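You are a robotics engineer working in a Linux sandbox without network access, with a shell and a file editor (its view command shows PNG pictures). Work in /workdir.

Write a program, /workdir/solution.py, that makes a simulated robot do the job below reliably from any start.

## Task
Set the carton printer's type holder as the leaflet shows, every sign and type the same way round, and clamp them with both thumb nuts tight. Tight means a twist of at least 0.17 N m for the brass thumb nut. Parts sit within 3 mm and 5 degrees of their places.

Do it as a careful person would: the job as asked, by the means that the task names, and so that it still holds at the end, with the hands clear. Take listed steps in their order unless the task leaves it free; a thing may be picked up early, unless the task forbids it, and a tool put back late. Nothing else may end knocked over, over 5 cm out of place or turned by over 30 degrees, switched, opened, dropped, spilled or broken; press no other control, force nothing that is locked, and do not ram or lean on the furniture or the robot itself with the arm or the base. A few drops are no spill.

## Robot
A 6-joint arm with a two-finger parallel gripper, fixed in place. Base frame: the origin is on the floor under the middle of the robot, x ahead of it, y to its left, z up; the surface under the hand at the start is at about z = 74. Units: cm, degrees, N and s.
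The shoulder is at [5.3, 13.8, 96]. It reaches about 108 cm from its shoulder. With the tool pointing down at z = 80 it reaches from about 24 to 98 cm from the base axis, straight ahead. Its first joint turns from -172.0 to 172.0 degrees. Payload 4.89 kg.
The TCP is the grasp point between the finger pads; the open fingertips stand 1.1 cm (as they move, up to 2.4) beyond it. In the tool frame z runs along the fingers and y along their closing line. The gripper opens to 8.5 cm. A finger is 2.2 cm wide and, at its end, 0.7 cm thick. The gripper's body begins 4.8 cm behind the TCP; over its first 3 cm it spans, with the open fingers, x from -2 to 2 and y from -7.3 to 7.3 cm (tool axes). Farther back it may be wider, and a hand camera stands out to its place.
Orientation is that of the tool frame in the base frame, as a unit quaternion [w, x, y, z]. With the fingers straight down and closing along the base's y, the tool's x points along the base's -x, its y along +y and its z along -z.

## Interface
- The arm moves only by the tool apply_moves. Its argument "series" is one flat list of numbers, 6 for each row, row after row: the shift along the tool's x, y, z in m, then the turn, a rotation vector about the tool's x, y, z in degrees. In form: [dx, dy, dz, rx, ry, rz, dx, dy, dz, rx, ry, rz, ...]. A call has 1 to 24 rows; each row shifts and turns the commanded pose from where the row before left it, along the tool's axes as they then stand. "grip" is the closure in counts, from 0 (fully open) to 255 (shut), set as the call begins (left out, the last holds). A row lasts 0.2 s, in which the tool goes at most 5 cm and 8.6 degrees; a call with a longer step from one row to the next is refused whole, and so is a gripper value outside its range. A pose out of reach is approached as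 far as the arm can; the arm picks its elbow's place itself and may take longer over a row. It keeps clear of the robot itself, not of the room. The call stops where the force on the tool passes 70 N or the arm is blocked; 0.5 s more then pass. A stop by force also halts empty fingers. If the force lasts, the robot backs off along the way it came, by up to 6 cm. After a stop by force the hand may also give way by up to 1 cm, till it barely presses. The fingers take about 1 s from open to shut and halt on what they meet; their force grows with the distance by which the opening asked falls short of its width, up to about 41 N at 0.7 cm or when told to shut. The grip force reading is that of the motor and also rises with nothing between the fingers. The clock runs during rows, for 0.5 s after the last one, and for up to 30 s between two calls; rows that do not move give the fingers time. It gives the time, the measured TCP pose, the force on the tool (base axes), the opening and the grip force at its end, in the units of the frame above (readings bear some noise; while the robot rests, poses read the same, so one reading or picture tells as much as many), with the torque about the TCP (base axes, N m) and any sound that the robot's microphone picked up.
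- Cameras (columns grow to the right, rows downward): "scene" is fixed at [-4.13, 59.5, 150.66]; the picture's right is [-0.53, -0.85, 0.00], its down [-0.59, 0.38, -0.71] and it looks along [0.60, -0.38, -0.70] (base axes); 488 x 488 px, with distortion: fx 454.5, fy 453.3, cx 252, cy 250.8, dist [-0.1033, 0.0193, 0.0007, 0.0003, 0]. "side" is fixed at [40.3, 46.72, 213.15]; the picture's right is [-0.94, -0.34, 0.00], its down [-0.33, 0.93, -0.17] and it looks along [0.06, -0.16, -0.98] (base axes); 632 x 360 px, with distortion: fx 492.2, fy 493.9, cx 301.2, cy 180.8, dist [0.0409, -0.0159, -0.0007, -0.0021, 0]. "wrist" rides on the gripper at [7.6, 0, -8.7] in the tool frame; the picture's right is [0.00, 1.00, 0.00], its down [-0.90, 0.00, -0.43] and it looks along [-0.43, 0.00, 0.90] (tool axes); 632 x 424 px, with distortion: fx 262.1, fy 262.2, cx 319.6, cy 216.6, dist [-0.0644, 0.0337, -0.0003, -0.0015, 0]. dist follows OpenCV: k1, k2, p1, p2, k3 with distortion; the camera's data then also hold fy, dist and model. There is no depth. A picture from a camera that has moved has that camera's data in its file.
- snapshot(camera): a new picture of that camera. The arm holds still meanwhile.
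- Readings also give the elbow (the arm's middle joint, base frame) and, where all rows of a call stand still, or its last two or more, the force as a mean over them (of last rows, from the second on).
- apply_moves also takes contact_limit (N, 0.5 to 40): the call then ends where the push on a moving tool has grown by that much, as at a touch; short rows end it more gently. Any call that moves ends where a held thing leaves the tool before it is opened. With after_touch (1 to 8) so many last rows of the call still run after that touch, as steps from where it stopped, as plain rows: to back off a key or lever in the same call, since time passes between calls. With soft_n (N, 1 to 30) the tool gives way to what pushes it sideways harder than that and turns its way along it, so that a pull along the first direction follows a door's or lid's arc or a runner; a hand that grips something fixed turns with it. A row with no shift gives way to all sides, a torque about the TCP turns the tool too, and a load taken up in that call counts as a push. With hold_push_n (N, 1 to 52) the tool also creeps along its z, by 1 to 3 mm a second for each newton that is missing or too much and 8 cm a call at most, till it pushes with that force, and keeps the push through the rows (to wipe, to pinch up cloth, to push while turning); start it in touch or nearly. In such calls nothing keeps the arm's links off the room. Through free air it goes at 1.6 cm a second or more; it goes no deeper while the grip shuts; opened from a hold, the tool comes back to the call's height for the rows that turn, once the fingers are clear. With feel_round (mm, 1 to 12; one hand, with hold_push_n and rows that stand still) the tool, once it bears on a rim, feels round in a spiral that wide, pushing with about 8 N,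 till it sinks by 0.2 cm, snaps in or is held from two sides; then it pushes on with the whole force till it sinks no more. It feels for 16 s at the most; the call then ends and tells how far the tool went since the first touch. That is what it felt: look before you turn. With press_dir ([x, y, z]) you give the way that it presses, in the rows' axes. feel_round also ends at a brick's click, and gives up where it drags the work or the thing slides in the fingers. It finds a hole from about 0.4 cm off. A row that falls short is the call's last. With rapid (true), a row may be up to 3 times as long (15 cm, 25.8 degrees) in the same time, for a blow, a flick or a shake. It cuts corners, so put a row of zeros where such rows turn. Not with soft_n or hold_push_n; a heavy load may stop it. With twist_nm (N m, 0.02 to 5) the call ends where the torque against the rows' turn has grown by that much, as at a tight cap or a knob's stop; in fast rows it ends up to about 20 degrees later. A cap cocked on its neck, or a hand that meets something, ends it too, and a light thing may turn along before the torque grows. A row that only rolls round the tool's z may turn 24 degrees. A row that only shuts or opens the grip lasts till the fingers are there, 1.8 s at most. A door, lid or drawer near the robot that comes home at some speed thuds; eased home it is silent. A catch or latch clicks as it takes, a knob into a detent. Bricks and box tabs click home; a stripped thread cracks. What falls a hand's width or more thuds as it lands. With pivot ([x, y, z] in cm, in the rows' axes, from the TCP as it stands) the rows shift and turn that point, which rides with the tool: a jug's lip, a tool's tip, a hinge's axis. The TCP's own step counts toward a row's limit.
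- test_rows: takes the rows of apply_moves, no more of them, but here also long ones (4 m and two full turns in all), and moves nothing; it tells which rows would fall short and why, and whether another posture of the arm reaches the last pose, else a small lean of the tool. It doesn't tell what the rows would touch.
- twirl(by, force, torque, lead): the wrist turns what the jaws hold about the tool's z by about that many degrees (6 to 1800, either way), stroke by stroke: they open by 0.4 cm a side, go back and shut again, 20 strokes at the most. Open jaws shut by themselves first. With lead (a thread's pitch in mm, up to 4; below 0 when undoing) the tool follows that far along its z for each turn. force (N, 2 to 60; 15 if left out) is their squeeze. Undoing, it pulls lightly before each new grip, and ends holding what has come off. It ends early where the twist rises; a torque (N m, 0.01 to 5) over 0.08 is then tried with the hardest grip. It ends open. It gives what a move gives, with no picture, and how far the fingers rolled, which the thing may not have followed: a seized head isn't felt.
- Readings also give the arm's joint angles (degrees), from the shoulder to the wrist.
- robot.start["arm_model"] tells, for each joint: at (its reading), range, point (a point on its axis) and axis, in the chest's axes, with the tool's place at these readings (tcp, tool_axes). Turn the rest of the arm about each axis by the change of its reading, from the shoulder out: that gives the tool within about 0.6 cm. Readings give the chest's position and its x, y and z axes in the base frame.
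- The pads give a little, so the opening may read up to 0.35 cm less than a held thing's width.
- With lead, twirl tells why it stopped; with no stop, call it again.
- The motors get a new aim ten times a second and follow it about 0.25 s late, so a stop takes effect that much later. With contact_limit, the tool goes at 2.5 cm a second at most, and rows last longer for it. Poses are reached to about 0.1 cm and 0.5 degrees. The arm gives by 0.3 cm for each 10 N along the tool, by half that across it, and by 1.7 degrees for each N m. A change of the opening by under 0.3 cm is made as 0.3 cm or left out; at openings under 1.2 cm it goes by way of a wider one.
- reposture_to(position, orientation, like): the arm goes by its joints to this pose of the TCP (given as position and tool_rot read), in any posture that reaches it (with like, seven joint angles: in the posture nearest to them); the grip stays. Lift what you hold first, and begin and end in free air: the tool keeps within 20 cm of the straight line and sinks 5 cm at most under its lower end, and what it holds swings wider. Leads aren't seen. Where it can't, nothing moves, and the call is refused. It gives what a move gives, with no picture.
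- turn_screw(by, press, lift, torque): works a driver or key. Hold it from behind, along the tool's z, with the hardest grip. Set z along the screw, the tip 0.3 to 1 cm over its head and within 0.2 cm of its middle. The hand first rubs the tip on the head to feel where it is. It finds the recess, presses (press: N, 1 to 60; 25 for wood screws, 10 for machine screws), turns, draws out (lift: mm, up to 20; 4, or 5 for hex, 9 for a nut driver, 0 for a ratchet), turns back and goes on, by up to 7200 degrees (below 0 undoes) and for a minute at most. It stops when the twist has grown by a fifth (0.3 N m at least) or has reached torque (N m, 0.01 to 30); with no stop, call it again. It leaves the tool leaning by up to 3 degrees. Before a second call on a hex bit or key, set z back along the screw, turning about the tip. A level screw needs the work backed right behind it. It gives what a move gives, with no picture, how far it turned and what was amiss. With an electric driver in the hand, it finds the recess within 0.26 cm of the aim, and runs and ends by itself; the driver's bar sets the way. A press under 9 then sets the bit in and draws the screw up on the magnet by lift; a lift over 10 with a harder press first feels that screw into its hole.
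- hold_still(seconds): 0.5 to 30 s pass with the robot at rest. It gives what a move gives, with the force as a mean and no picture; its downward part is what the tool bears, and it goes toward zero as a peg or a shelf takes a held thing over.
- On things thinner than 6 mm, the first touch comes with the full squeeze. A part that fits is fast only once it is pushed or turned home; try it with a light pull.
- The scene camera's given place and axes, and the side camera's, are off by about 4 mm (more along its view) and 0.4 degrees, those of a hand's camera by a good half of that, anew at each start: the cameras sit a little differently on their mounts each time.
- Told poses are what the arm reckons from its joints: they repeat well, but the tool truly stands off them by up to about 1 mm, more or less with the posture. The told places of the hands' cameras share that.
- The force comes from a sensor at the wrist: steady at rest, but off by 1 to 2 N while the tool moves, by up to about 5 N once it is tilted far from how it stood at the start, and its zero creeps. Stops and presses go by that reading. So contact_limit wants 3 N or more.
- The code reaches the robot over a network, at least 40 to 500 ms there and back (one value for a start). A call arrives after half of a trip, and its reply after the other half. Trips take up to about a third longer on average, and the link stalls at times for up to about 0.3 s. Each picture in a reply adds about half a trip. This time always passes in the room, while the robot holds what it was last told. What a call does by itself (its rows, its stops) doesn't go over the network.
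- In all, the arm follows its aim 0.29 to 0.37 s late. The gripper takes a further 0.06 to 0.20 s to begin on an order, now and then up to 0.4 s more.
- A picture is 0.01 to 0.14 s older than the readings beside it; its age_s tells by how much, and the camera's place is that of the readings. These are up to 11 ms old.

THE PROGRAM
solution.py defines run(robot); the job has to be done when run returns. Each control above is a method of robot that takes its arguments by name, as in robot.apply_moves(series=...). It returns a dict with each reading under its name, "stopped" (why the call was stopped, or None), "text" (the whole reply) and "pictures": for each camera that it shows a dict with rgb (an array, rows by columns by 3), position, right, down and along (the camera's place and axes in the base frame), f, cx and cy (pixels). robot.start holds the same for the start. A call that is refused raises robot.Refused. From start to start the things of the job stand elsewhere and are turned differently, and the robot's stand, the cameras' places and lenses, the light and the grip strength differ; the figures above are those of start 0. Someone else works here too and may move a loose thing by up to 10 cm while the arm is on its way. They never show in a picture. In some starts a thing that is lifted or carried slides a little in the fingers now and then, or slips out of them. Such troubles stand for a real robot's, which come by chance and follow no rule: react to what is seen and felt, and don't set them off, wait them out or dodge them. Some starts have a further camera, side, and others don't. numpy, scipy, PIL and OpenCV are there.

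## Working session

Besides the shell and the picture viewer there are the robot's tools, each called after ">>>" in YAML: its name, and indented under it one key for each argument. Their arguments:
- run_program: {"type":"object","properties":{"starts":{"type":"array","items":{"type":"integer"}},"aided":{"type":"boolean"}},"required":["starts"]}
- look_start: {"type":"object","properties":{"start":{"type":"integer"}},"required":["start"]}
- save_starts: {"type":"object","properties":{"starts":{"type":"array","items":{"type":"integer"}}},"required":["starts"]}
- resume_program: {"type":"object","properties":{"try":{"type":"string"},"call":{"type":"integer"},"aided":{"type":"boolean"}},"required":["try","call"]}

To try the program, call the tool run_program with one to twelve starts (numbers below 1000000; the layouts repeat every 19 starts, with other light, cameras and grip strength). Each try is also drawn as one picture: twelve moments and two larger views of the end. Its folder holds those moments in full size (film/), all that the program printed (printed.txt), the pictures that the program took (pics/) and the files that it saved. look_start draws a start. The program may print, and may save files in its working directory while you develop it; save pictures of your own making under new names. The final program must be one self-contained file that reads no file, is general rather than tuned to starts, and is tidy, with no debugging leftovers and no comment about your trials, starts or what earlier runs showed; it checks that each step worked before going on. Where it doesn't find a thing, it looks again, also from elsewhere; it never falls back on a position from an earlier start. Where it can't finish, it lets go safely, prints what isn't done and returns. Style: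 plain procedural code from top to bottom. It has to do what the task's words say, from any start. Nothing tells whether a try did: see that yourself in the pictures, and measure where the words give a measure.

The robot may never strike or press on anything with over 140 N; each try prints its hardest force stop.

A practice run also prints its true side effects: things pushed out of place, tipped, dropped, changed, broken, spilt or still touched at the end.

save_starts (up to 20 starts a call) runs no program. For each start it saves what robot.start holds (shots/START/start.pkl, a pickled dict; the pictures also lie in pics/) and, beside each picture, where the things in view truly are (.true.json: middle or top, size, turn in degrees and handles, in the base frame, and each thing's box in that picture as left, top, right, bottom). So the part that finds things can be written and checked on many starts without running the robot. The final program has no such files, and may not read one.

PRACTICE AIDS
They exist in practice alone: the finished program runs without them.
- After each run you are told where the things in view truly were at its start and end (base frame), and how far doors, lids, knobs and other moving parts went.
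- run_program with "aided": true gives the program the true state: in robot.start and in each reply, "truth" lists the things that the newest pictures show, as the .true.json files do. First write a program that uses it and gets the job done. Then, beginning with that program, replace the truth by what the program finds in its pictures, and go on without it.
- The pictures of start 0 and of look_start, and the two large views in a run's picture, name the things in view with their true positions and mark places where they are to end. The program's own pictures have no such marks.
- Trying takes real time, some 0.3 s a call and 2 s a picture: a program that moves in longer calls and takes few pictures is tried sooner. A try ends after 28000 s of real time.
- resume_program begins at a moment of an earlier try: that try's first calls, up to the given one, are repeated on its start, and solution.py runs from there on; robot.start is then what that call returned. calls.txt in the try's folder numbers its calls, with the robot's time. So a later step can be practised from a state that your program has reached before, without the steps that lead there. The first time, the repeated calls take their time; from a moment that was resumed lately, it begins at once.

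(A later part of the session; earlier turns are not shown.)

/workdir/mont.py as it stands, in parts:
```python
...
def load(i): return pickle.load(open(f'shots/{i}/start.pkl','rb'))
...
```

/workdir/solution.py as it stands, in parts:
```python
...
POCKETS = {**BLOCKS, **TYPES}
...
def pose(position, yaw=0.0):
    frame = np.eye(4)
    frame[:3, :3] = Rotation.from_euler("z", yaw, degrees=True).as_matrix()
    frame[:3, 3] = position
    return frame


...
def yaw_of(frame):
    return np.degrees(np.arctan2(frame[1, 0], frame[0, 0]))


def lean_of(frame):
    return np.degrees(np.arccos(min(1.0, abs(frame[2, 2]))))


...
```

>>> run_program:
  starts: [1,2,3,4]
  aided: true

```text
start 1: the program ran to its end; ended at 717 s after 246 calls; force stops 0; side effects: none; picture: runs/014_start1/film.png
truly, at the start (base frame, cm): type holder middle [61.0, 25.0, 76.0], turned -47.0 degrees; arrows block middle [26.1, 38.0, 75.5], turned 77.0 degrees; glass block middle [45.6, 39.9, 75.5], turned 10.0 degrees; umbrella block middle [31.5, 51.3, 75.5], turned 141.0 degrees; letter ar type middle [74.5, -11.7, 75.5], turned -121.0 degrees; figure four type middle [80.7, 7.7, 75.5], turned -155.0 degrees; figure seven type middle [72.7, 5.1, 75.5], turned 53.0 degrees; letter ef type middle [37.9, 37.2, 75.5], turned -33.0 degrees; figure two type middle [82.2, 16.2, 75.5], turned -125.0 degrees; clamp bar middle [47.1, 17.6, 74.9], turned -45.0 degrees; brass thumb nut middle [57.0, 44.4, 74.7], turned 92.0 degrees; brass thumb nut middle [68.8, 33.4, 74.7], turned 37.0 degrees; leaflet middle [78.2, 46.8, 87.3], turned -35.0 degrees
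truly, at the end (base frame, cm): type holder middle [61.0, 25.0, 76.0], turned -47.0 degrees; arrows block middle [67.1, 23.3, 76.6], turned -47.0 degrees; glass block middle [63.4, 27.2, 76.6], turned -47.0 degrees; umbrella block middle [59.6, 31.2, 76.6], turned -46.0 degrees; letter ar type middle [62.8, 17.9, 76.6], turned -47.0 degrees; figure four type middle [60.6, 20.2, 76.6], turned -46.0 degrees; figure seven type middle [58.4, 22.6, 76.6], turned -46.0 degrees; letter ef type middle [56.3, 24.9, 76.6], turned -47.0 degrees; figure two type middle [54.0, 27.1, 76.6], turned -47.0 degrees; clamp bar middle [60.8, 24.7, 76.9], turned -47.0 degrees; brass thumb nut middle [68.7, 16.3, 77.4], turned -10.0 degrees; brass thumb nut middle [52.8, 33.2, 77.4], turned -7.0 degrees; leaflet middle [78.2, 46.8, 87.3], turned -35.0 degrees; letter tee type middle [62.9, -0.7, 75.5], turned -45.0 degrees
 #234 535s apply {'series': 10} -> [68.78 16.12 81.42] h133.1 gap 2.43 F[0.4, 0.0, -0.3]  
   #235 snap
 measure_load [ 0.17 -0.    2.74] y-0.0 l0.0 q0.93 true [([68.7, 16.3, 79.4], 25.0, 0), ([52.8, 33.2, 77.4], -7.0, 0)]
 follow_holder [0.02 0.02 0.  ] y0.0 l0.0 q0.79
   #236 536s apply {'series': 2} -> [68.89 16.24 81.39] h133.1 gap 2.43 F[0.3, 0.0, -0.5]  
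   #237 538s apply {'series': 2, 'contact_limit': 5} -> [68.89 16.23 81.06] h133.1 gap 2.43 F[0.5, -0.2, -0.3]  
   #238 snap
 measure_load [ 0.18 -0.01  2.74] y-0.0 l0.0 q0.91 true [([68.8, 16.4, 79.0], 25.0, 1), ([52.8, 33.2, 77.4], -7.0, 0)]
 follow_holder [0.03 0.02 0.  ] y0.4 l0.0 q0.88
 underside_height 4.32
   #239 541s apply {'series': 12, 'contact_limit': 5} -> [68.86 16.18 80.03] h133.1 gap 2.43 F[0.3, -0.4, -0.4] stopped in row 12: the force on the tool changed by as much as was ask 
   #240 547s apply {'series': 4, 'hold_push_n': 8, 'feel_round': 3} -> [68.84 16.18 79.99] h133.1 gap 2.43 F[0.4, 0.3, -0.4] stopped in row 4: it sank and bears again, or is held from two sides;  
 underside_height 3.25
   #241 613s twirl {'by': 1800, 'lead': 1.0, 'torque': 0.32} -> [68.68 16.33 79.83] h33.4 gap 3.72 F[0.4, -0.3, -0.2]  1000.0
   #242 676s twirl {'by': 1800, 'lead': 1.0, 'torque': 0.32} -> [68.71 16.31 79.7 ] h33.2 gap 3.72 F[0.6, -0.6, -0.4]  900.0
   #243 713s twirl {'by': 1800, 'lead': 1.0, 'torque': 0.32} -> [68.74 16.32 79.67] h153.5 gap 3.63 F[0.8, -0.7, -0.1] the twist at the wrist rose to the torque asked for 279.0
   #244 714s apply {'series': 2} -> [68.73 16.32 81.09] h153.5 gap 3.63 F[0.1, 0.0, -0.4]  
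   #245 717s apply {'series': 10} -> [65.43 29.15 90.12] h-136.9 gap 3.63 F[0.0, 0.2, 0.0]  
   #246 snap
 in_pocket umbrella True [-0.05  0.    0.  ] y0.4 l0.0 q1.00 true [([59.6, 31.2, 76.6], -46.0, 0)]
 in_pocket glass True [0.02 0.04 0.  ] y0.1 l0.0 q1.00 true [([63.4, 27.2, 76.6], -47.0, 0)]
 in_pocket arrows True [ 0.   -0.01  0.  ] y-0.2 l0.0 q1.00 true [([67.1, 23.3, 76.6], -47.0, 0)]
 in_pocket 2 True [ 0.07 -0.09  0.  ] y0.2 l0.0 q1.00 true [([54.0, 27.1, 76.6], -47.0, 0)]
 in_pocket F True [0.02 0.05 0.  ] y-0.4 l0.0 q1.00 true [([56.3, 24.9, 76.6], -47.0, 0)]
 in_pocket 7 True [-0.05  0.05  0.  ] y0.2 l0.0 q1.00 true [([58.4, 22.6, 76.6], -46.0, 0)]
 in_pocket 4 True [ 0.01 -0.06  0.  ] y0.2 l0.0 q1.00 true [([60.6, 20.2, 76.6], -46.0, 0)]
 in_pocket R True [0.02 0.05 0.  ] y0.1 l0.0 q1.00 true [([62.8, 17.9, 76.6], -47.0, 0)]
The holder is set and clamped.
real time 1183

start 2: the program ran to its end; ended at 400 s after 217 calls; force stops 0; side effects: none; picture: runs/014_start2/film.png
truly, at the start (base frame, cm): type holder middle [70.0, 34.3, 76.0], turned -46.0 degrees; arrows block middle [37.0, 41.0, 75.5], turned -84.0 degrees; glass block middle [50.3, 47.3, 75.5], turned -175.0 degrees; umbrella block middle [44.5, 62.6, 75.5], turned 54.0 degrees; letter ar type middle [96.7, 16.4, 75.5], turned 150.0 degrees; figure four type middle [94.9, 8.7, 75.5], turned 3.0 degrees; figure seven type middle [73.8, 3.6, 75.5], turned 132.0 degrees; letter ef type middle [45.2, 52.8, 75.5], turned 117.0 degrees; figure two type middle [52.9, 17.1, 75.5], turned -62.0 degrees; clamp bar middle [60.5, 26.7, 74.9], turned 126.0 degrees; brass thumb nut middle [89.5, 25.1, 74.7], turned 36.0 degrees; brass thumb nut middle [79.0, 14.5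, 74.7], turned -67.0 degrees; letter tee type middle [70.0, 6.4, 75.5], turned -45.0 degrees
truly, at the end (base frame, cm): type holder middle [70.0, 34.3, 76.0], turned -46.0 degrees; arrows block middle [76.1, 32.6, 76.8], turned -46.0 degrees; glass block middle [72.4, 36.5, 76.6], turned -46.0 degrees; umbrella block middle [68.6, 40.4, 76.6], turned -46.0 degrees; letter ar type middle [71.9, 27.2, 76.6], turned -46.0 degrees; figure four type middle [69.5, 29.5, 76.6], turned -46.0 degrees; figure seven type middle [67.4, 31.8, 76.6], turned -47.0 degrees; letter ef type middle [65.2, 34.1, 76.6], turned -46.0 degrees; figure two type middle [63.1, 36.4, 76.6], turned -46.0 degrees; clamp bar middle [69.6, 34.0, 77.1], turned 134.0 degrees; brass thumb nut middle [89.5, 25.1, 74.7], turned 36.0 degrees; brass thumb nut middle [79.0, 14.5, 74.7], turned -67.0 degrees; letter tee type middle [70.0, 6.4, 75.5], turned -45.0 degrees
6 gap 1.49 F[-0.3, 0.1, -0.2]  
   #194 snap
 take_stock other nut [79.04 14.29 74.  ] y0.0 l0.0; one nut [89.49 25.08 74.  ] y0.0 l0.0
 take_stock other nut [78.59 15.24 75.5 ] y0.0 l0.0; one nut [88.55 25.49 75.5 ] y0.0 l0.0; bar [85.19 36.3  75.5 ] y134.5 l0.0
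   #195 336s apply {'series': 9} -> [83.76 37.76 85.38] h134.5 gap 1.49 F[-0.2, 0.0, 0.6]  
   #196 snap
 take_stock 
bar is not where it was
   #197 342s apply {'series': 15} -> [83.64 30.55 91.17] h74.4 gap 1.49 F[-0.4, -0.9, -0.1]  
   #198 snap
 take_stock one nut [89.54 24.91 74.  ] y0.0 l0.0; T [76.1 31.3 74. ] y133.4 l0.0
 take_stock one nut [89.3  25.57 75.5 ] y0.0 l0.0
 take_stock bar [90.03 33.54 77.6 ] y134.5 l0.0; T [77.56 32.14 77.6 ] y134.0 l0.0
   #199 350s apply {'series': 9} -> [88.65 34.96 87.61] h134.5 gap 1.49 F[-0.1, 0.2, 0.4]  
   #200 snap
 take_stock 
bar is not where it was
   #201 355s apply {'series': 16} -> [88.46 27.76 91.13] h74.7 gap 1.49 F[0.1, -0.6, 0.4]  
   #202 snap
 take_stock one nut [89.49 24.96 74.  ] y0.0 l0.0; T [75.85 31.46 74.  ] y137.0 l0.0
 take_stock one nut [89.52 25.44 75.5 ] y0.0 l0.0
 take_stock 
   #203 364s apply {'series': 24} -> [87.62 27.4  95.52] h152.1 gap 1.49 F[0.1, 0.2, -0.3]  
the arm was stopped on its way: the pose is out of reach
   #204 367s apply {'series': 10} -> [ 76.44  10.09 103.11] h-136.2 gap 1.49 F[0.0, 0.9, 0.0]  
   #205 snap
 take_stock other nut [79.01 14.55 74.  ] y0.0 l0.0; one nut [89.67 25.19 74.  ] y0.0 l0.0; T [70.01  6.37 74.  ] y-44.6 l0.0
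   #206 373s apply {'series': 13} -> [ 46.04  41.96 103.16] h-136.4 gap 1.49 F[0.3, 0.9, -0.3]  
   #207 snap
 take_stock 
   #208 377s apply {'series': 7} -> [ 62.03  57.19 103.02] h-136.4 gap 1.49 F[-0.5, 0.5, 0.4]  
   #209 snap
 take_stock one nut [89.41 25.1  74.  ] y0.0 l0.0
   #210 383s apply {'series': 9} -> [ 32.39  60.63 103.14] h-136.3 gap 1.49 F[-0.1, 0.4, -0.3]  
   #211 snap
 take_stock 
   #212 389s apply {'series': 13} -> [ 54.    19.06 103.16] h-136.4 gap 1.49 F[-0.4, 0.5, -0.4]  
   #213 snap
 take_stock T [70.02  6.38 74.  ] y-45.1 l0.0
   #214 393s apply {'series': 9} -> [ 76.56  40.57 103.13] h-136.4 gap 1.49 F[-0.2, 0.2, 0.2]  
   #215 snap
 take_stock other nut [79.01 14.32 74.  ] y0.0 l0.0; one nut [89.56 25.   74.  ] y0.0 l0.0
   #216 400s apply {'series': 13} -> [ 88.86  -2.74 103.13] h-76.4 gap 1.49 F[-0.3, 0.6, -0.1]  
   #217 snap
 take_stock T [70.07  6.37 74.  ] y-44.8 l0.0
Giving up: not found: bar
Not done: bar, one nut, other nut
real time 591

start 3: the program ran to its end; ended at 774 s after 229 calls; force stops 0; side effects: none; picture: runs/014_start3/film.png
truly, at the start (base frame, cm): type holder middle [61.4, 28.5, 76.0], turned -55.0 degrees; arrows block middle [32.5, 44.2, 75.5], turned -80.0 degrees; glass block middle [29.4, 25.1, 75.5], turned 36.0 degrees; umbrella block middle [56.4, 52.3, 75.5], turned 150.0 degrees; letter ar type middle [78.6, 16.0, 75.5], turned -138.0 degrees; figure four type middle [82.2, 4.0, 75.5], turned -45.0 degrees; figure seven type middle [95.4, 2.4, 75.5], turned 98.0 degrees; letter ef type middle [41.9, 42.8, 75.5], turned -157.0 degrees; figure two type middle [79.5, -5.8, 75.5], turned 165.0 degrees; clamp bar middle [50.4, 17.2, 74.9], turned -37.0 degrees; brass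 thumb nut middle [57.6, 0.4, 74.7], turned 15.0 degrees; brass thumb nut middle [46.5, 6.3, 74.7], turned -124.0 degrees; letter tee type middle [66.5, -4.2, 75.5], turned -45.0 degrees; leaflet middle [87.1, 37.4, 87.3], turned -45.0 degrees
truly, at the end (base frame, cm): type holder middle [61.4, 28.4, 76.0], turned -55.0 degrees; arrows block middle [67.0, 25.8, 76.6], turned -55.0 degrees; glass block middle [64.1, 30.3, 76.6], turned -55.0 degrees; umbrella block middle [60.9, 34.7, 76.6], turned -55.0 degrees; letter ar type middle [62.1, 21.2, 76.6], turned -55.0 degrees; figure four type middle [60.2, 23.8, 76.6], turned -55.0 degrees; figure seven type middle [58.4, 26.4, 76.6], turned -54.0 degrees; letter ef type middle [56.5, 29.0, 76.6], turned -55.0 degrees; figure two type middle [54.7, 31.6, 76.6], turned -55.0 degrees; clamp bar middle [61.0, 28.2, 76.9], turned -55.0 degrees; brass thumb nut middle [54.4, 37.8, 77.4], turned 163.0 degrees; brass thumb nut middle [67.6, 18.7, 77.4], turned -175.0 degrees; leaflet middle [87.1, 37.4, 87.3], turned -45.0 degrees; letter tee type middle [66.5, -4.2, 75.5], turned -45.0 degrees
series': 2, 'contact_limit': 5} -> [67.71 18.61 81.17] h124.6 gap 2.49 F[0.4, 0.3, -0.1]  
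   #218 snap
 measure_load [0.06 0.   2.84] y0.0 l0.0 q0.83 true [([54.4, 37.8, 77.4], 162.0, 0), ([67.7, 18.6, 79.0], -140.0, 1)]
 follow_holder [ 0.04 -0.    0.  ] y0.3 l0.0 q0.79
   #219 590s apply {'series': 2} -> [67.71 18.7  81.17] h125.1 gap 2.49 F[0.3, 0.0, -0.2]  
   #220 591s apply {'series': 2, 'contact_limit': 5} -> [67.71 18.7  81.17] h125.1 gap 2.49 F[0.4, -0.3, -0.3]  
   #221 snap
 measure_load [0.06 0.01 2.84] y0.0 l0.0 q0.79 true [([54.4, 37.8, 77.4], 162.0, 0), ([67.6, 18.7, 79.0], -139.0, 0)]
 follow_holder [0.04 0.01 0.  ] y-0.2 l0.0 q0.79
 underside_height 4.33
   #222 595s apply {'series': 12, 'contact_limit': 5} -> [67.7  18.69 80.16] h125.1 gap 2.49 F[-0.4, -1.7, 0.6] stopped in row 12: the force on the tool changed by as much as was ask 
   #223 601s apply {'series': 4, 'hold_push_n': 8, 'feel_round': 3} -> [67.7  18.7  80.13] h125.0 gap 2.49 F[-0.3, -1.0, 1.0] stopped in row 4: it sank and bears again, or is held from two sides;  
 underside_height 3.29
   #224 667s twirl {'by': 1800, 'lead': 1.0, 'torque': 0.32} -> [67.74 18.72 79.92] h34.8 gap 3.71 F[0.2, 0.5, 0.2]  990.0
   #225 731s twirl {'by': 1800, 'lead': 1.0, 'torque': 0.32} -> [67.73 18.7  79.77] h35.4 gap 3.71 F[0.7, 0.4, 0.6]  900.0
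   #226 769s twirl {'by': 1800, 'lead': 1.0, 'torque': 0.32} -> [67.73 18.66 79.78] h139.5 gap 3.65 F[-0.5, 0.0, 0.2] the twist at the wrist rose to the torque asked for 304.0
   #227 770s apply {'series': 2} -> [67.71 18.69 81.1 ] h139.5 gap 3.65 F[0.2, 0.4, 0.1]  
   #228 773s apply {'series': 11} -> [66.32 31.95 90.08] h-145.3 gap 3.65 F[-0.7, -0.2, 0.3]  
   #229 snap
 in_pocket umbrella True [-0.01 -0.03  0.  ] y0.6 l0.0 q1.00 true [([60.9, 34.7, 76.6], -55.0, 0)]
 in_pocket glass True [0.01 0.01 0.  ] y0.0 l0.0 q1.00 true [([64.1, 30.3, 76.6], -55.0, 0)]
 in_pocket arrows True [-0.06 -0.1   0.  ] y-0.3 l0.0 q1.00 true [([67.0, 25.8, 76.6], -55.0, 0)]
 in_pocket 2 True [ 0.03 -0.13  0.  ] y-0.0 l0.0 q1.00 true [([54.7, 31.6, 76.6], -55.0, 0)]
 in_pocket F True [-0.   -0.09  0.  ] y-0.0 l0.0 q1.00 true [([56.5, 29.0, 76.6], -55.0, 0)]
 in_pocket 7 True [-0.05 -0.04  0.  ] y0.8 l0.0 q1.00 true [([58.4, 26.4, 76.6], -54.0, 0)]
 in_pocket 4 True [-0.06 -0.03  0.  ] y-0.1 l0.0 q1.00 true [([60.2, 23.8, 76.6], -55.0, 0)]
 in_pocket R True [-0.  0.  0.] y0.0 l0.0 q1.00 true [([62.1, 21.2, 76.6], -55.0, 0)]
The holder is set and clamped.
real time 1179

start 4: the program ran to its end; ended at 784 s after 232 calls; force stops 0; side effects: none; picture: runs/014_start4/film.png
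truly, at the start (base frame, cm): type holder middle [62.0, 22.9, 76.0], turned -42.0 degrees; arrows block middle [38.3, 40.9, 75.5], turned 90.0 degrees; glass block middle [36.6, 22.2, 75.5], turned 175.0 degrees; umbrella block middle [33.8, 33.0, 75.5], turned -41.0 degrees; letter ar type middle [56.6, 0.9, 75.5], turned -177.0 degrees; figure four type middle [79.6, 12.3, 75.5], turned 126.0 degrees; figure seven type middle [84.7, -1.1, 75.5], turned 16.0 degrees; letter ef type middle [42.8, 16.1, 75.5], turned 91.0 degrees; figure two type middle [79.8, 3.2, 75.5], turned 46.0 degrees; clamp bar middle [52.0, 16.6, 74.9], turned -45.0 degrees; brass thumb nut middle [62.9, 38.3, 74.7], turned -35.0 degrees; brass thumb nut middle [47.2, 43.9, 74.7], turned -134.0 degrees; letter tee type middle [62.9, -0.7, 75.5], turned -45.0 degrees
truly, at the end (base frame, cm): type holder middle [62.0, 22.9, 76.0], turned -42.0 degrees; arrows block middle [68.1, 21.7, 76.6], turned -42.0 degrees; glass block middle [64.1, 25.3, 76.6], turned -42.0 degrees; umbrella block middle [60.0, 28.9, 76.6], turned -42.0 degrees; letter ar type middle [64.2, 15.9, 76.6], turned -42.0 degrees; figure four type middle [61.9, 18.1, 76.6], turned -42.0 degrees; figure seven type middle [59.6, 20.2, 76.6], turned -43.0 degrees; letter ef type middle [57.1, 22.4, 76.6], turned -42.0 degrees; figure two type middle [54.8, 24.6, 76.6], turned -42.0 degrees; clamp bar middle [61.7, 22.6, 76.9], turned -42.0 degrees; brass thumb nut middle [53.1, 30.4, 77.4], turned -67.0 degrees; brass thumb nut middle [70.3, 14.8, 77.4], turned -149.0 degrees; leaflet middle [82.8, 41.6, 87.3], turned -44.0 degrees; letter tee type middle [62.9, -0.7, 75.5], turned -45.0 degrees
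553s apply {'series': 2} -> [70.27 14.96 81.45] h138.1 gap 2.41 F[0.5, 0.5, -0.8]  
   #221 554s apply {'series': 2, 'contact_limit': 5} -> [70.28 14.95 81.03] h138.1 gap 2.41 F[0.5, 0.4, -0.2]  
   #222 snap
 measure_load [-0.02  0.01  2.76] y0.0 l0.0 q0.86 true [([53.1, 30.4, 77.4], -67.0, 0), ([70.3, 14.9, 79.0], -116.0, 0)]
 follow_holder [ 0.01 -0.    0.  ] y0.0 l0.0 q0.79
   #223 556s apply {'series': 2} -> [70.34 14.85 81.02] h138.1 gap 2.41 F[0.0, -0.4, 0.2]  
   #224 snap
 measure_load [-0.02  0.01  2.76] y-0.0 l0.0 q0.77 true [([53.1, 30.4, 77.4], -67.0, 0), ([70.3, 14.8, 79.0], -116.0, 0)]
 follow_holder [-0.01  0.01  0.  ] y0.0 l0.0 q0.77
 underside_height 4.26
   #225 560s apply {'series': 12, 'contact_limit': 5} -> [70.27 14.87 80.08] h138.1 gap 2.41 F[-0.4, -0.1, 0.0] stopped in row 12: the force on the tool changed by as much as was ask 
   #226 567s apply {'series': 4, 'hold_push_n': 8, 'feel_round': 3} -> [70.26 14.86 80.03] h138.1 gap 2.41 F[0.3, 0.5, 1.2] stopped in row 4: it sank and bears again, or is held from two sides;  
 underside_height 3.27
   #227 632s twirl {'by': 1800, 'lead': 1.0, 'torque': 0.32} -> [70.31 14.83 79.86] h27.8 gap 3.72 F[0.5, 0.1, -0.2]  1010.0
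   #228 696s twirl {'by': 1800, 'lead': 1.0, 'torque': 0.32} -> [70.38 14.84 79.66] h27.8 gap 3.75 F[0.0, -0.1, -0.5]  900.0
   #229 780s twirl {'by': 1800, 'lead': 1.0, 'torque': 0.32} -> [70.33 14.85 79.65] h-77.8 gap 3.67 F[0.7, -0.3, 0.2] the twist at the wrist rose to the torque asked for 448.0
   #230 781s apply {'series': 2} -> [70.3  14.84 81.1 ] h-77.8 gap 3.67 F[0.4, 0.1, -0.4]  
   #231 784s apply {'series': 8} -> [65.97 27.34 90.12] h-131.7 gap 3.67 F[0.6, -0.7, -0.3]  
   #232 snap
 in_pocket umbrella True [-0.02 -0.03  0.  ] y0.1 l0.0 q1.00 true [([60.0, 28.9, 76.6], -42.0, 0)]
 in_pocket glass True [0.01 0.03 0.  ] y-0.1 l0.0 q1.00 true [([64.1, 25.3, 76.6], -42.0, 0)]
 in_pocket arrows True [-0.03 -0.    0.  ] y-0.2 l0.0 q1.00 true [([68.1, 21.7, 76.6], -42.0, 0)]
 in_pocket 2 True [0.04 0.05 0.  ] y-0.3 l0.0 q1.00 true [([54.8, 24.6, 76.6], -42.0, 0)]
 in_pocket F True [-0.02 -0.02  0.  ] y0.4 l0.0 q1.00 true [([57.1, 22.4, 76.6], -42.0, 0)]
 in_pocket 7 True [0.05 0.06 0.  ] y-0.7 l0.0 q1.00 true [([59.6, 20.2, 76.6], -43.0, 0)]
 in_pocket 4 True [0.01 0.   0.  ] y0.0 l0.0 q1.00 true [([61.9, 18.1, 76.6], -42.0, 0)]
 in_pocket R True [-0.03 -0.04  0.  ] y0.1 l0.0 q1.00 true [([64.2, 15.9, 76.6], -42.0, 0)]
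The holder is set and clamped.
real time 1245
```

```bash
cd /workdir; ls runs; for s in 1 2 3 4; do echo == $s; grep -v "^ " runs/014_start$s/printed.txt; done; cat > show.sh <<'E'
#!/bin/bash
# show.sh run from to
sed -n "${2:-1},${3:-9999}p" runs/$1/printed.txt | sed "s/stopped in row \([0-9]*\): the force on the tool changed by as much as was as.*/STOP r\1/; s/stopped in row 4: it sank and bears again.*/SANK/; s/'series': //; s/'contact_limit'/cl/; s/apply //" | cut -c1-${4:-190}
E
chmod +x show.sh; grep -n "in_pocket\|top_height" runs/014_start2/printed.txt | cut -c1-160
```

```text
002_start8
003_start0
004_start0
005_start0
006_start0
007_start0
008_start0
009_start0
010_start0
011_start0
013_start0
014_start1
014_start2
014_start3
014_start4
== 1
the fingers did not close on 7 as they should
The holder is set and clamped.
real time 1183
== 2
the bar does not lie flat on the pieces' feet
bar is not where it was
bar is not where it was
bar is not where it was
the arm was stopped on its way: the pose is out of reach
Giving up: not found: bar
Not done: bar, one nut, other nut
real time 591
== 3
other nut is not where it was
The holder is set and clamped.
real time 1179
== 4
the fingers met something on their way down to glass
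The holder is set and clamped.
real time 1245
50: in_pocket umbrella True [-0.01 -0.04  0.  ] y0.1 l0.0 q1.00 true [([68.6, 40.4, 76.6], -46.0, 0)]
79: in_pocket glass True [ 0.05 -0.04  0.  ] y0.0 l0.0 q1.00 true [([72.3, 36.4, 76.6], -46.0, 0)]
108: in_pocket arrows True [0.1  0.02 0.  ] y-0.0 l0.0 q0.70 true [([76.1, 32.6, 76.8], -46.0, 6)]
135: in_pocket 7 True [0.01 0.03 0.  ] y0.0 l0.0 q1.00 true [([67.4, 31.8, 76.6], -46.0, 0)]
163: in_pocket 2 True [0.03 0.02 0.  ] y-0.1 l0.0 q0.98 true [([63.1, 36.4, 76.6], -46.0, 0)]
192: in_pocket F True [-0.01  0.    0.  ] y0.2 l0.0 q1.00 true [([65.2, 34.1, 76.6], -46.0, 0)]
221: in_pocket 4 True [-0.07 -0.07  0.  ] y-0.1 l0.0 q1.00 true [([69.5, 29.5, 76.6], -46.0, 0)]
249: in_pocket R True [0.1  0.05 0.  ] y0.2 l0.0 q1.00 true [([71.9, 27.2, 76.6], -46.0, 0)]
252: in_pocket umbrella True [ 0.   -0.07  0.  ] y0.0 l0.0 q1.00 true [([68.6, 40.4, 76.6], -46.0, 0)]
253: in_pocket glass True [ 0.05 -0.06  0.  ] y0.1 l0.0 q1.00 true [([72.3, 36.4, 76.6], -46.0, 0)]
254: in_pocket arrows True [0.23 0.07 0.  ] y-0.5 l0.0 q0.99 true [([76.1, 32.6, 76.8], -46.0, 6)]
255: in_pocket 2 True [0.06 0.02 0.  ] y0.1 l0.0 q0.98 true [([63.1, 36.4, 76.6], -46.0, 0)]
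256: in_pocket F True [-0.03 -0.    0.  ] y-0.2 l0.0 q1.00 true [([65.2, 34.1, 76.6], -46.0, 0)]
257: in_pocket 7 True [0.01 0.   0.  ] y-0.2 l0.0 q1.00 true [([67.4, 31.8, 76.6], -46.0, 0)]
258: in_pocket 4 True [-0.07 -0.08  0.  ] y-0.1 l0.0 q1.00 true [([69.5, 29.5, 76.6], -46.0, 0)]
259: in_pocket R True [0.06 0.04 0.  ] y0.3 l0.0 q1.00 true [([71.9, 27.2, 76.6], -46.0, 0)]
290: top_height 4.06
```

```bash
cd /workdir; ./show.sh 014_start2 1 110; echo; ./show.sh 014_start2 258 300
```

```text
   #1 2s {3} -> [ 46.34  -6.71 106.97] h-179.9 gap 8.53 F[0.1, 0.1, -0.4]  
   #2 6s {15} -> [ 73.66  39.67 105.18] h-134.9 gap 8.53 F[-0.4, 0.4, 0.1]  
   #3 snap
   #4 10s {13} -> [72.04 32.06 86.53] h133.6 gap 8.53 F[0.3, 0.2, 0.2]  
   #5 snap
   #6 14s {13} -> [72.11 36.34 86.59] h-136.2 gap 8.53 F[0.0, -0.5, 0.2]  
   #7 snap
   #8 18s {13} -> [67.84 36.42 86.55] h-46.2 gap 8.53 F[0.1, -0.1, 0.5]  
   #9 snap
 calibrate [ 7.36 -0.07 -8.48] [0.19 0.08 0.02] [70.02 34.33 74.  ] y-46.3 l0.0 leaflet [ 7.56 12.12  0.17] y1.0 l0.0
   #10 21s {8} -> [ 86.59  26.97 103.13] h-76.2 gap 8.53 F[-0.6, 0.3, -0.2]  
   #11 snap
 take_stock other nut [78.93 14.44 74.  ] y0.0 l0.0; 4 [94.87  8.67 74.  ] y3.6 l0.0; one nut [89.54 25.07 74.  ] y0.0 l0.0; bar [60.49 26.7  74.  ] y125.7 l0.0; T [70.05  6.39 74.  ] y-45.4
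   #12 27s {9} -> [ 76.47  10.17 103.19] h-136.3 gap 8.53 F[0.4, 0.4, -0.3]  
   #13 snap
 take_stock bar [60.48 26.68 74.  ] y125.7 l0.0; other nut [79.02 14.56 74.  ] y0.0 l0.0; R [96.68 16.35 74.  ] y150.3 l0.0; one nut [89.67 25.19 74.  ] y0.0 l0.0; 7 [73.77  3.54 74.  ] y131
   #14 33s {13} -> [ 46.15  42.04 103.21] h-136.3 gap 8.53 F[-0.1, -0.2, 0.2]  
   #15 snap
 take_stock bar [60.43 26.68 74.  ] y125.7 l0.0; F [45.2  52.75 74.  ] y117.0 l0.0; arrows [36.94 40.97 74.  ] y-84.0 l0.0; glass [50.29 47.28 74.  ] y-175.0 l0.0; 2 [52.9 17.1 74. ] y-62.3 
   #16 38s {7} -> [ 62.1   57.11 102.98] h-136.3 gap 8.53 F[0.1, 0.3, 0.6]  
   #17 snap
 take_stock bar [60.44 26.71 74.  ] y125.7 l0.0; F [45.23 52.76 74.  ] y116.4 l0.0; one nut [89.4  25.09 74.  ] y0.0 l0.0; umbrella [44.48 62.6  74.  ] y54.5 l0.0; glass [50.31 47.29 74.  ] 
   #18 42s {1, 'grip': 75} -> [ 62.09  57.11 103.01] h-136.4 gap 6.04 F[-0.4, 0.4, 0.3]  
   #19 44s {8} -> [44.53 62.6  83.96] h-125.6 gap 6.04 F[0.9, -0.1, 0.4]  
   #20 snap
 take_stock umbrella [44.47 62.64 74.  ] y54.4 l0.0; F [45.21 52.79 74.  ] y116.7 l0.0
 approach umbrella turn 180 open 6.0 score 0.60 [44.47 62.64 74.  ] y54.4 l0.0 true [([44.5, 62.6, 75.5], 54.0, 0)]
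   #21 46s {2} -> [44.54 62.61 81.04] h-125.6 gap 6.04 F[0.0, 0.0, 0.6]  
   #22 49s {9, cl: 6} -> [44.57 62.59 77.28] h-125.6 gap 6.04 F[0.3, 0.2, 0.3]  
   #23 51s {1, 'grip': 255} -> [44.47 62.61 77.31] h-125.6 gap 4.40 F[0.2, -0.1, 0.9]  
   #24 snap
 measure_load [0.03 0.01 3.31] y-179.8 l0.0 q0.96 true [([44.5, 62.5, 75.5], 54.0, 0)]
   #25 52s {3} -> [44.49 62.6  82.02] h-125.6 gap 4.40 F[-0.1, -0.4, -0.1]  
   #26 56s {14} -> [68.56 40.35 82.09] h133.7 gap 4.40 F[0.0, 0.2, -0.2]  
   #27 snap
 measure_load [0.06 0.01 3.31] y-179.9 l0.0 q0.92 true [([68.5, 40.3, 80.3], -46.0, 1)]
 follow_holder [ 0.02 -0.02  0.  ] y0.1 l0.0 q0.99
   #28 57s {2} -> [68.62 40.37 82.07] h133.7 gap 4.40 F[-0.2, 0.1, 0.2]  
   #29 59s {7, cl: 5} -> [68.57 40.36 79.23] h133.7 gap 4.40 F[0.3, 0.2, 0.2]  
   #30 snap
 measure_load [0.06 0.01 3.31] y-179.9 l0.0 q0.92 true [([68.5, 40.4, 77.4], -46.0, 0)]
 follow_holder [ 0.01 -0.02  0.  ] y0.6 l0.0 q0.79
 underside_height 1.92
   #31 63s {13, cl: 5} -> [68.57 40.39 78.42] h133.7 gap 4.40 F[-0.1, 0.0, 1.4] STOP r13
 underside_height 1.11
   #32 65s {1, 'grip': 99} -> [68.57 40.39 78.42] h133.7 gap 5.21 F[-0.3, 0.2, 1.1]  
   #33 66s {2} -> [68.55 40.36 81.03] h133.7 gap 5.21 F[0.2, 0.2, -0.2]  
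   #34 67s {2} -> [68.6  40.38 84.98] h133.7 gap 5.21 F[-0.1, 0.0, -0.4]  
   #35 snap
 in_pocket umbrella True [-0.01 -0.04  0.  ] y0.1 l0.0 q1.00 true [([68.6, 40.4, 76.6], -46.0, 0)]
   #36 68s {1, 'grip': 75} -> [68.6  40.37 84.99] h133.7 gap 6.01 F[0.2, 0.1, -0.2]  
   #37 71s {8} -> [50.33 47.26 83.99] h-175.0 gap 6.01 F[0.5, -0.1, 0.1]  
   #38 snap
 take_stock F [45.21 52.79 74.  ] y116.6 l0.0; glass [50.3  47.32 74.  ] y-175.0 l0.0
 approach glass turn 0 open 6.0 score 0.60 [50.3  47.32 74.  ] y-175.0 l0.0 true [([50.3, 47.3, 75.5], -175.0, 0)]
   #39 73s {2} -> [50.32 47.26 81.06] h-175.1 gap 6.01 F[-0.2, 0.2, 0.9]  
   #40 76s {9, cl: 6} -> [50.33 47.28 77.35] h-175.1 gap 6.01 F[0.1, -0.1, 0.7]  
   #41 78s {1, 'grip': 255} -> [50.33 47.28 77.37] h-175.1 gap 4.40 F[0.1, 0.1, 0.9]  
   #42 snap
 measure_load [0.02 0.   3.37] y0.3 l0.0 q0.94 true [([50.3, 47.2, 75.5], -175.0, 0)]
   #43 79s {3} -> [50.32 47.26 82.07] h-175.1 gap 4.40 F[0.5, 0.0, -0.8]  
   #44 83s {18} -> [72.4  36.51 81.98] h-46.2 gap 4.40 F[-0.5, 0.5, -0.3]  
   #45 snap
 measure_load [0.01 0.   3.37] y0.2 l0.0 q0.97 true [([72.4, 36.5, 80.1], -46.0, 0)]
 follow_holder [-0.01 -0.04  0.  ] y0.0 l0.0 q1.00
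   #46 85s {2} -> [72.27 36.6  81.99] h-46.1 gap 4.40 F[0.0, -0.2, -0.4]  
   #47 87s {7, cl: 5} -> [72.26 36.58 79.3 ] h-46.1 gap 4.40 F[0.1, 0.0, 0.0]  
   #48 snap
 measure_load [0.01 0.   3.37] y0.2 l0.0 q0.97 true [([72.3, 36.6, 77.4], -46.0, 0)]
 follow_holder [-0.   -0.06  0.  ] y0.0 l0.0 q0.91
 underside_height 1.93
   #49 89s {13, cl: 5} -> [72.27 36.61 78.97] h-46.1 gap 4.40 F[0.1, 0.3, 0.5] STOP r9
 underside_height 1.60
   #50 97s {4, 'hold_push_n': 10, 'feel_round': 3} -> [72.32 36.49 78.25] h-46.2 gap 4.40 F[-0.2, -0.2, 1.9] SANK
   #51 98s {1, 'grip': 99} -> [72.32 36.49 78.24] h-46.2 gap 5.21 F[-0.1, -0.1, 0.4]  
   #52 99s {2} -> [72.34 36.51 81.11] h-46.2 gap 5.21 F[0.2, -0.3, -0.4]  
   #53 100s {2} -> [72.35 36.5  84.98] h-46.2 gap 5.21 F[0.1, 0.4, -0.1]  
   #54 snap
 in_pocket glass True [ 0.05 -0.04  0.  ] y0.0 l0.0 q1.00 true [([72.3, 36.4, 76.6], -46.0, 0)]
   #55 101s {1, 'grip': 75} -> [72.35 36.51 84.97] h-46.2 gap 6.01 F[0.1, 0.2, 0.1]  
   #56 104s {10} -> [36.87 40.98 83.97] h-84.1 gap 6.01 F[0.6, 0.3, 0.0]  
   #57 snap
 take_stock arrows [36.94 40.97 74.  ] y-84.0 l0.0
 approach arrows turn 0 open 6.0 score 0.60 [36.94 40.97 74.  ] y-84.0 l0.0 true [([37.0, 41.0, 75.5], -84.0, 0)]
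   #58 106s {2} -> [36.93 41.   80.99] h-84.0 gap 6.01 F[-0.1, 0.0, 0.6]  
   #59 109s {9, cl: 6} -> [36.94 40.98 77.28] h-84.0 gap 6.01 F[0.0, 0.0, 0.9]  
   #60 110s {1, 'grip': 255} -> [36.94 40.98 77.3 ] h-84.0 gap 4.40 F[-0.1, 0.0, 1.1]  
   #61 snap
 measure_load [0.   0.01 3.3 ] y0.1 l0.0 q1.00 true [([36.9, 41.0, 75.5], -84.0, 0)]
   #62 112s {3} -> [36.88 41.   81.91] h-84.0 gap 4.40 F[0.7, 0.5, -0.5]  
   #63 115s {12} -> [76.11 32.64 81.92] h-46.3 gap 4.40 F[-0.6, 0.1, -0.2]  
   #64 snap
 measure_load [0.01 0.01 3.3 ] y0.1 l0.0 q1.00 true [([76.1, 32.6, 80.1], -46.0, 0)]
 follow_holder [-0.04 -0.04  0.  ] y-0.1 l0.0 q0.98
   #65 116s {2} -> [75.98 32.63 81.89] h-46.3 gap 4.40 F[-0.5, 0.0, -0.1]  
   #66 119s {7, cl: 5} -> [75.96 32.62 79.26] h-46.3 gap 4.40 F[0.0, 0.6, 0.1]  
   #67 snap
 measure_load [0.   0.01 3.3 ] y0.2 l0.0 q1.00 true [([75.9, 32.6, 77.5], -46.0, 0)]
 follow_holder [-0.01 -0.05  0.  ] y0.0 l0.0 q0.96
 underside_height 1.96
   #68 121s {12, cl: 5} -> [75.97 32.63 78.88] h-46.3 gap 4.40 F[-0.2, 0.1, 1.0] STOP r8
 underside_height 1.58
   #69 128s {4, 'hold_push_n': 10, 'feel_round': 3} -> [76.14 32.66 78.51] h-46.4 gap 4.40 F[-1.6, -0.2, 0.9] SANK
   #70 129s {1, 'grip': 99} -> [76.21 32.69 78.46] h-46.3 gap 5.21 F[-0.2, 0.4, 0.2]  
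   #71 130s {2} -> [76.22 32.68 81.06] h-46.3 gap 5.21 F[-0.3, 0.4, 0.2]  
   #72 131s {2} -> [76.16 32.66 84.98] h-46.3 gap 5.21 F[-0.3, 0.4, -0.1]  
   #73 snap
 in_pocket arrows True [0.1  0.02 0.  ] y-0.0 l0.0 q0.70 true [([76.1, 32.6, 76.8], -46.0, 6)]
   #74 134s {9} -> [73.81  3.51 83.89] h-48.6 gap 5.21 F[-0.5, 0.7, 0.4]  
   #75 snap

 in_pocket 4 True [-0.07 -0.08  0.  ] y-0.1 l0.0 q1.00 true [([69.5, 29.5, 76.6], -46.0, 0)]
 in_pocket R True [0.06 0.04 0.  ] y0.3 l0.0 q1.00 true [([71.9, 27.2, 76.6], -46.0, 0)]
   #167 278s {1, 'grip': 189} -> [74.35 38.44 90.06] h-136.2 gap 2.20 F[-0.2, 0.6, 0.0]  
   #168 281s {12} -> [61.58 25.04 83.97] h-54.1 gap 2.20 F[0.3, 0.8, 0.3]  
   #169 snap
 take_stock bar [60.46 26.7  74.  ] y125.6 l0.0
 approach bar turn 180 open 2.2 score 0.60 [60.46 26.7  74.  ] y125.6 l0.0 true [([60.5, 26.7, 74.9], 126.0, 0)]
   #170 283s {2} -> [61.61 25.08 81.04] h-54.3 gap 2.20 F[-0.2, 0.4, 0.7]  
   #171 286s {9, cl: 6} -> [61.67 25.1  77.38] h-54.3 gap 2.20 F[0.0, 0.4, 0.5]  
   #172 287s {1, 'grip': 255} -> [61.67 25.1  77.38] h-54.3 gap 0.59 F[0.4, 0.5, 0.4]  
   #173 snap
 measure_load [-1.99  0.    3.39] y-179.9 l0.0 q1.00 true [([60.5, 26.7, 74.9], 126.0, 0)]
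   #174 288s {3} -> [61.64 25.08 82.11] h-54.3 gap 0.59 F[0.0, 0.5, -2.0]  
   #175 290s {5} -> [71.15 32.64 82.13] h-46.2 gap 0.59 F[-0.5, 0.3, -1.3]  
   #176 snap
 measure_load [-1.99 -0.01  3.39] y-179.8 l0.0 q1.00 true [([69.8, 34.1, 79.7], 134.0, 0)]
 follow_holder [-0.04 -0.03  0.  ] y-0.0 l0.0 q0.67
   #177 292s {2} -> [71.06 32.6  82.11] h-46.2 gap 0.59 F[-0.1, 0.2, -1.8]  
   #178 292s {2, cl: 5} -> [71.08 32.61 81.77] h-46.2 gap 0.59 F[-0.1, 0.1, -1.0]  
   #179 snap
 measure_load [-1.99 -0.01  3.39] y-179.8 l0.0 q1.00 true [([69.7, 34.0, 79.3], 134.0, 0)]
 follow_holder [-0.02 -0.    0.  ] y-0.0 l0.0 q0.70
 underside_height 4.38
   #180 297s {17, cl: 6} -> [71.02 32.61 79.86] h-46.2 gap 0.59 F[0.2, 0.3, -0.7]  
 underside_height 2.47
 underside_height 2.47
   #181 299s {1, 'grip': 216} -> [71.02 32.61 79.86] h-46.2 gap 1.27 F[-0.6, 0.2, -0.1]  
   #182 300s {2} -> [71.03 32.61 81.03] h-46.2 gap 1.27 F[-0.3, 0.1, -0.4]  
   #183 301s {1, 'grip': 255} -> [71.03 32.61 81.03] h-46.2 gap 0.00 F[0.0, 0.2, -0.4]  
   #184 302s {2} -> [69.71 34.03 81.05] h-46.2 gap 0.00 F[0.4, 0.1, 0.3]  
   #185 305s {15, cl: 8} -> [69.71 34.   80.44] h-46.2 gap 0.00 F[-0.1, 0.1, 1.3] STOP r12
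   #186 306s {2} -> [69.71 34.   81.09] h-46.2 gap 0.00 F[-0.1, 0.6, -0.2]  
 top_height 4.06
the bar does not lie flat on the pieces' feet
   #187 307s {1, 'grip': 210} -> [69.71 34.   81.09] h-46.2 gap 1.49 F[-0.2, 0.7, -0.5]  
   #188 309s {3} -> [71.03 32.62 86.48] h-46.7 gap 1.49 F[-0.1, 0.3, -0.4]  
   #189 snap
 take_stock 
bar is not where it was
   #190 312s {4} -> [65.56 38.45 91.09] h-46.7 gap 1.49 F[0.0, 0.1, 0.3]  
   #191 snap
 take_stock 
 take_stock 
```

```bash
cd /workdir; for s in 1 2 3 4; do echo == $s; grep "calibrate" runs/014_start$s/printed.txt; grep "measure_load\|approach" runs/014_start$s/printed.txt | awk '/approach/{printf "\n%s %s: ", $2, ($3=="nut"?"":""); next} {gsub(/\[|\]/," "); printf "(%s %s)", $2, $4}'; echo; grep "underside_height\|top_height" runs/014_start$s/printed.txt | awk '{printf "%s ", $2}'; echo; done
```

```text
== 1
 calibrate [ 7.7   0.1  -8.84] [ 0.07 -0.14  0.02] [61.07 25.03 74.  ] y-46.9 l0.0 leaflet [-3.84 17.78 -0.29] y12.1 l0.0

glass : (-0.06 3.37)(-0.05 3.37)(-0.05 3.37)
umbrella : (0.02 3.28)(0. 3.28)(0.01 3.28)(0.01 3.28)
arrows : (-0.01 3.32)(0.01 3.32)(0.01 3.32)
2 : (-0.02 3.48)(-0.02 3.48)(-0.03 3.48)
F : (-0.01 3.45)(-0.01 3.45)(-0.01 3.45)(-0.02 3.45)
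7 : 
7 : (-0.02 3.49)(-0.03 3.49)(-0.04 3.49)
4 : (0.03 3.46)(0.04 3.46)(0.02 3.46)
R : (-0.01 3.52)(-0.03 3.52)(-0.03 3.52)(-0.03 3.52)
bar : (-2.07 3.41)(-2.07 3.41)(-2.07 3.41)
one : (0.09 2.79)(0.19 2.79)(0.2 2.79)
other : (0.14 2.74)(0.17 2.74)(0.18 2.74)
1.85 1.10 1.95 1.64 1.96 1.13 1.88 1.46 1.90 1.08 1.87 1.11 1.84 1.06 1.91 1.61 4.42 3.60 2.13 3.82 4.30 3.45 4.32 3.25 
== 2
 calibrate [ 7.36 -0.07 -8.48] [0.19 0.08 0.02] [70.02 34.33 74.  ] y-46.3 l0.0 leaflet [ 7.56 12.12  0.17] y1.0 l0.0

umbrella : (0.03 3.31)(0.06 3.31)(0.06 3.31)
glass : (0.02 3.37)(0.01 3.37)(0.01 3.37)
arrows : (0. 3.3)(0.01 3.3)(0. 3.3)
7 : (-0.04 3.58)(-0. 3.58)(-0.01 3.58)
2 : (0. 3.49)(0.01 3.49)(0.01 3.49)
F : (0.01 3.53)(-0. 3.53)(-0.01 3.53)
4 : (0.03 3.51)(0.04 3.51)(0.03 3.51)
R : (0.08 3.52)(0.07 3.52)(0.06 3.52)
bar : (-1.99 3.39)(-1.99 3.39)(-1.99 3.39)
1.92 1.11 1.93 1.60 1.96 1.58 1.89 1.10 1.88 1.09 1.89 1.11 1.86 1.60 1.88 1.61 4.38 2.47 2.47 4.06 
== 3
 calibrate [ 7.49  0.04 -8.39] [-0.23 -0.2   0.02] [61.4 28.5 74. ] y-55.3 l0.0 leaflet [ 7.91 16.5   0.21] y8.1 l0.0

glass : (-0.03 3.27)(-0. 3.27)(-0.02 3.27)
umbrella : (-0.05 3.3)(-0.07 3.3)(-0.06 3.3)
arrows : (0.02 3.34)(0.02 3.34)(0.02 3.34)
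4 : (-0. 3.46)(-0.01 3.46)(-0.02 3.46)
R : (-0.02 3.54)(-0.02 3.54)(-0.01 3.54)
7 : (-0.04 3.55)(-0. 3.55)(-0.01 3.55)
F : (-0. 3.4)(-0. 3.4)(-0.02 3.4)
2 : (-0. 3.5)(0. 3.5)(-0.01 3.5)
bar : (-2.06 3.37)(-2.06 3.37)(-2.06 3.37)
one : (0.23 2.78)(0.18 2.78)(0.18 2.78)
other : (0.06 2.84)(0.06 2.84)(0.06 2.84)(0.06 2.84)
1.89 1.66 1.83 1.10 1.89 1.11 1.88 1.09 1.90 1.09 1.86 1.56 1.90 1.07 1.87 1.59 4.44 2.56 2.56 3.88 4.26 3.29 4.33 3.29 
== 4
 calibrate [ 7.42  0.12 -9.15] [0.1  0.1  0.16] [62.   22.91 74.  ] y-42.0 l0.0 leaflet [ 3.17 18.47 -0.49] y-1.9 l0.0

glass : 
glass : (-0.02 3.33)(-0.01 3.33)(-0.01 3.33)
umbrella : (0.01 3.35)(0.02 3.35)(0.03 3.35)
arrows : (0.04 3.37)(0.06 3.37)(0.06 3.37)
4 : (-0.02 3.53)(-0.02 3.53)(-0.03 3.53)
F : (-0.03 3.45)(-0.01 3.45)(-0.01 3.45)
R : (0.08 3.47)(0.08 3.47)(0.09 3.47)
7 : (-0.01 3.45)(-0. 3.45)(-0.01 3.45)
2 : (0.02 3.46)(0.03 3.46)(0.03 3.46)
bar : (-1.95 3.4)(-1.95 3.4)(-1.95 3.4)
one : (0.17 2.78)(0.16 2.78)(0.16 2.78)
other : (-0.04 2.76)(-0.02 2.76)(-0.02 2.76)(-0.02 2.76)
1.87 1.12 1.92 1.13 1.85 1.12 1.94 1.08 1.89 1.62 1.84 1.59 1.91 1.07 1.93 1.09 4.45 2.50 2.50 3.84 4.27 3.24 4.26 3.27 
```

```bash
cd /workdir; cat > rp.py <<'E'
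"""Replays a run's log through the run's own solution.py; hooks may look at the state."""
import pickle,importlib.util,sys,io,contextlib,numpy as np
np.set_printoptions(suppress=True,precision=2,linewidth=200)
def load_log(run):
    L=[]
    with open(f'runs/{run}/log.pkl','rb') as f:
        while True:
            try: L.append(pickle.load(f))
            except EOFError: return L
class End(Exception): pass
class Fake:
    class Refused(Exception): pass
    def __init__(s,L): s.L=L; s.start=L[0][2]; s.n=0; s.truth=[]
    def __getattr__(s,k):
        def f(**a):
            s.n+=1
            if s.n>=len(s.L): raise End
            kk,aa,r=s.L[s.n]; assert kk==k,(s.n,kk,k)
            if r.get('truth'): s.truth=r['truth']
            return r
        return f
def module(run):
    src=open(f'runs/{run}/solution.py').read().split('# ======== DEV ONLY')[0]
    import types; m=types.ModuleType('m'); exec(src,m.__dict__); return m
def hook(m,name,after):
    g=getattr(m,name)
    def f(*a,**k):
        r=g(*a,**k); after(r,*a,**k); return r
    f.__name__=name; setattr(m,name,f)
def play(m,run):
    R=Fake(load_log(run))
    try: m.run(R)
    except End: pass
E
cat > an1.py <<'E'
import rp,sys,copy,pickle,numpy as np
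from types import SimpleNamespace as NS
run=sys.argv[1]; m=rp.module(run); st={}; D=[]
def keep(kind,job,view,**k):
    v=copy.copy(view); v.rgb=v.rgb.astype(np.uint8)
    D.append(NS(kind=kind,n=job.robot.n,view=v,truth=job.robot.truth,things=dict(job.things),done=set(job.done),held=copy.deepcopy(job.held),gap=job.gap,**k))
def fh(r,job,view): st['holder']=r; keep('lineup',job,view,holder=r)
rp.hook(m,'follow_holder',fh)
rp.hook(m,'measure_load',lambda r,job,view: keep('load',job,view))
rp.hook(m,'in_pocket',lambda r,job,name,view: keep('pocket',job,view,name=name))
def rel(job):
    n=job.held.name
    if n not in m.POCKETS: return None
    f=np.linalg.inv(st['holder']@m.pose((*m.POCKETS[n],0)))@job.tool@job.held.offset
    return '%s yaw %5.2f lean %.1f'%(f[:3,3],m.yaw_of(f),m.lean_of(f))
def pr(tag):
    def f(r,job,*a):
        if rel(job): print(tag,job.held.name,rel(job),end='\n' if tag=='  low' else '\n')
    return f
rp.hook(m,'line_up',pr('line')); rp.hook(m,'lower_load',pr('  low')); rp.hook(m,'feel_in',pr('       feel'))
rp.play(m,run); pickle.dump(D,open(f'runs/{run}/D.pkl','wb'))
E
for s in 1 2; do (python an1.py 014_start$s > /tmp/a$s.txt 2>&1 &) ; done; sleep 45; for s in 3 4; do (python an1.py 014_start$s > /tmp/a$s.txt 2>&1 &) ; done; sleep 45; cat /tmp/a[1-4].txt | grep -v "^line"
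```

```text
(no output)
```

```bash
cd /workdir; sleep 30; ps aux | grep an1 | head; cat /tmp/a[1-4].txt | grep -v "^line"
```

```text
agent     3187  0.0  0.0   4320  2632 ?        S    16:02   0:00 grep an1
  low glass [-0.02  0.04  1.1 ] yaw  0.03 lean 0.3
  low umbrella [-0.06 -0.02  1.64] yaw -0.14 lean 0.2
       feel umbrella [-0.03  0.09  1.11] yaw  0.12 lean 0.2
  low arrows [-0.02  0.02  1.13] yaw -0.17 lean 0.2
  low 2 [ 0.05 -0.05  1.46] yaw  0.27 lean 0.0
       feel 2 [ 0.08 -0.16  1.13] yaw  0.53 lean 0.8
  low F [0.02 0.04 1.08] yaw -0.22 lean 0.3
the fingers did not close on 7 as they should
  low 7 [-0.01 -0.03  1.11] yaw  0.12 lean 0.3
  low 4 [ 0.07 -0.04  1.06] yaw  0.41 lean 0.5
  low R [-0.01  0.02  1.61] yaw  0.08 lean 0.3
       feel R [ 0.06 -0.02  1.09] yaw -0.07 lean 0.3
The holder is set and clamped.
```

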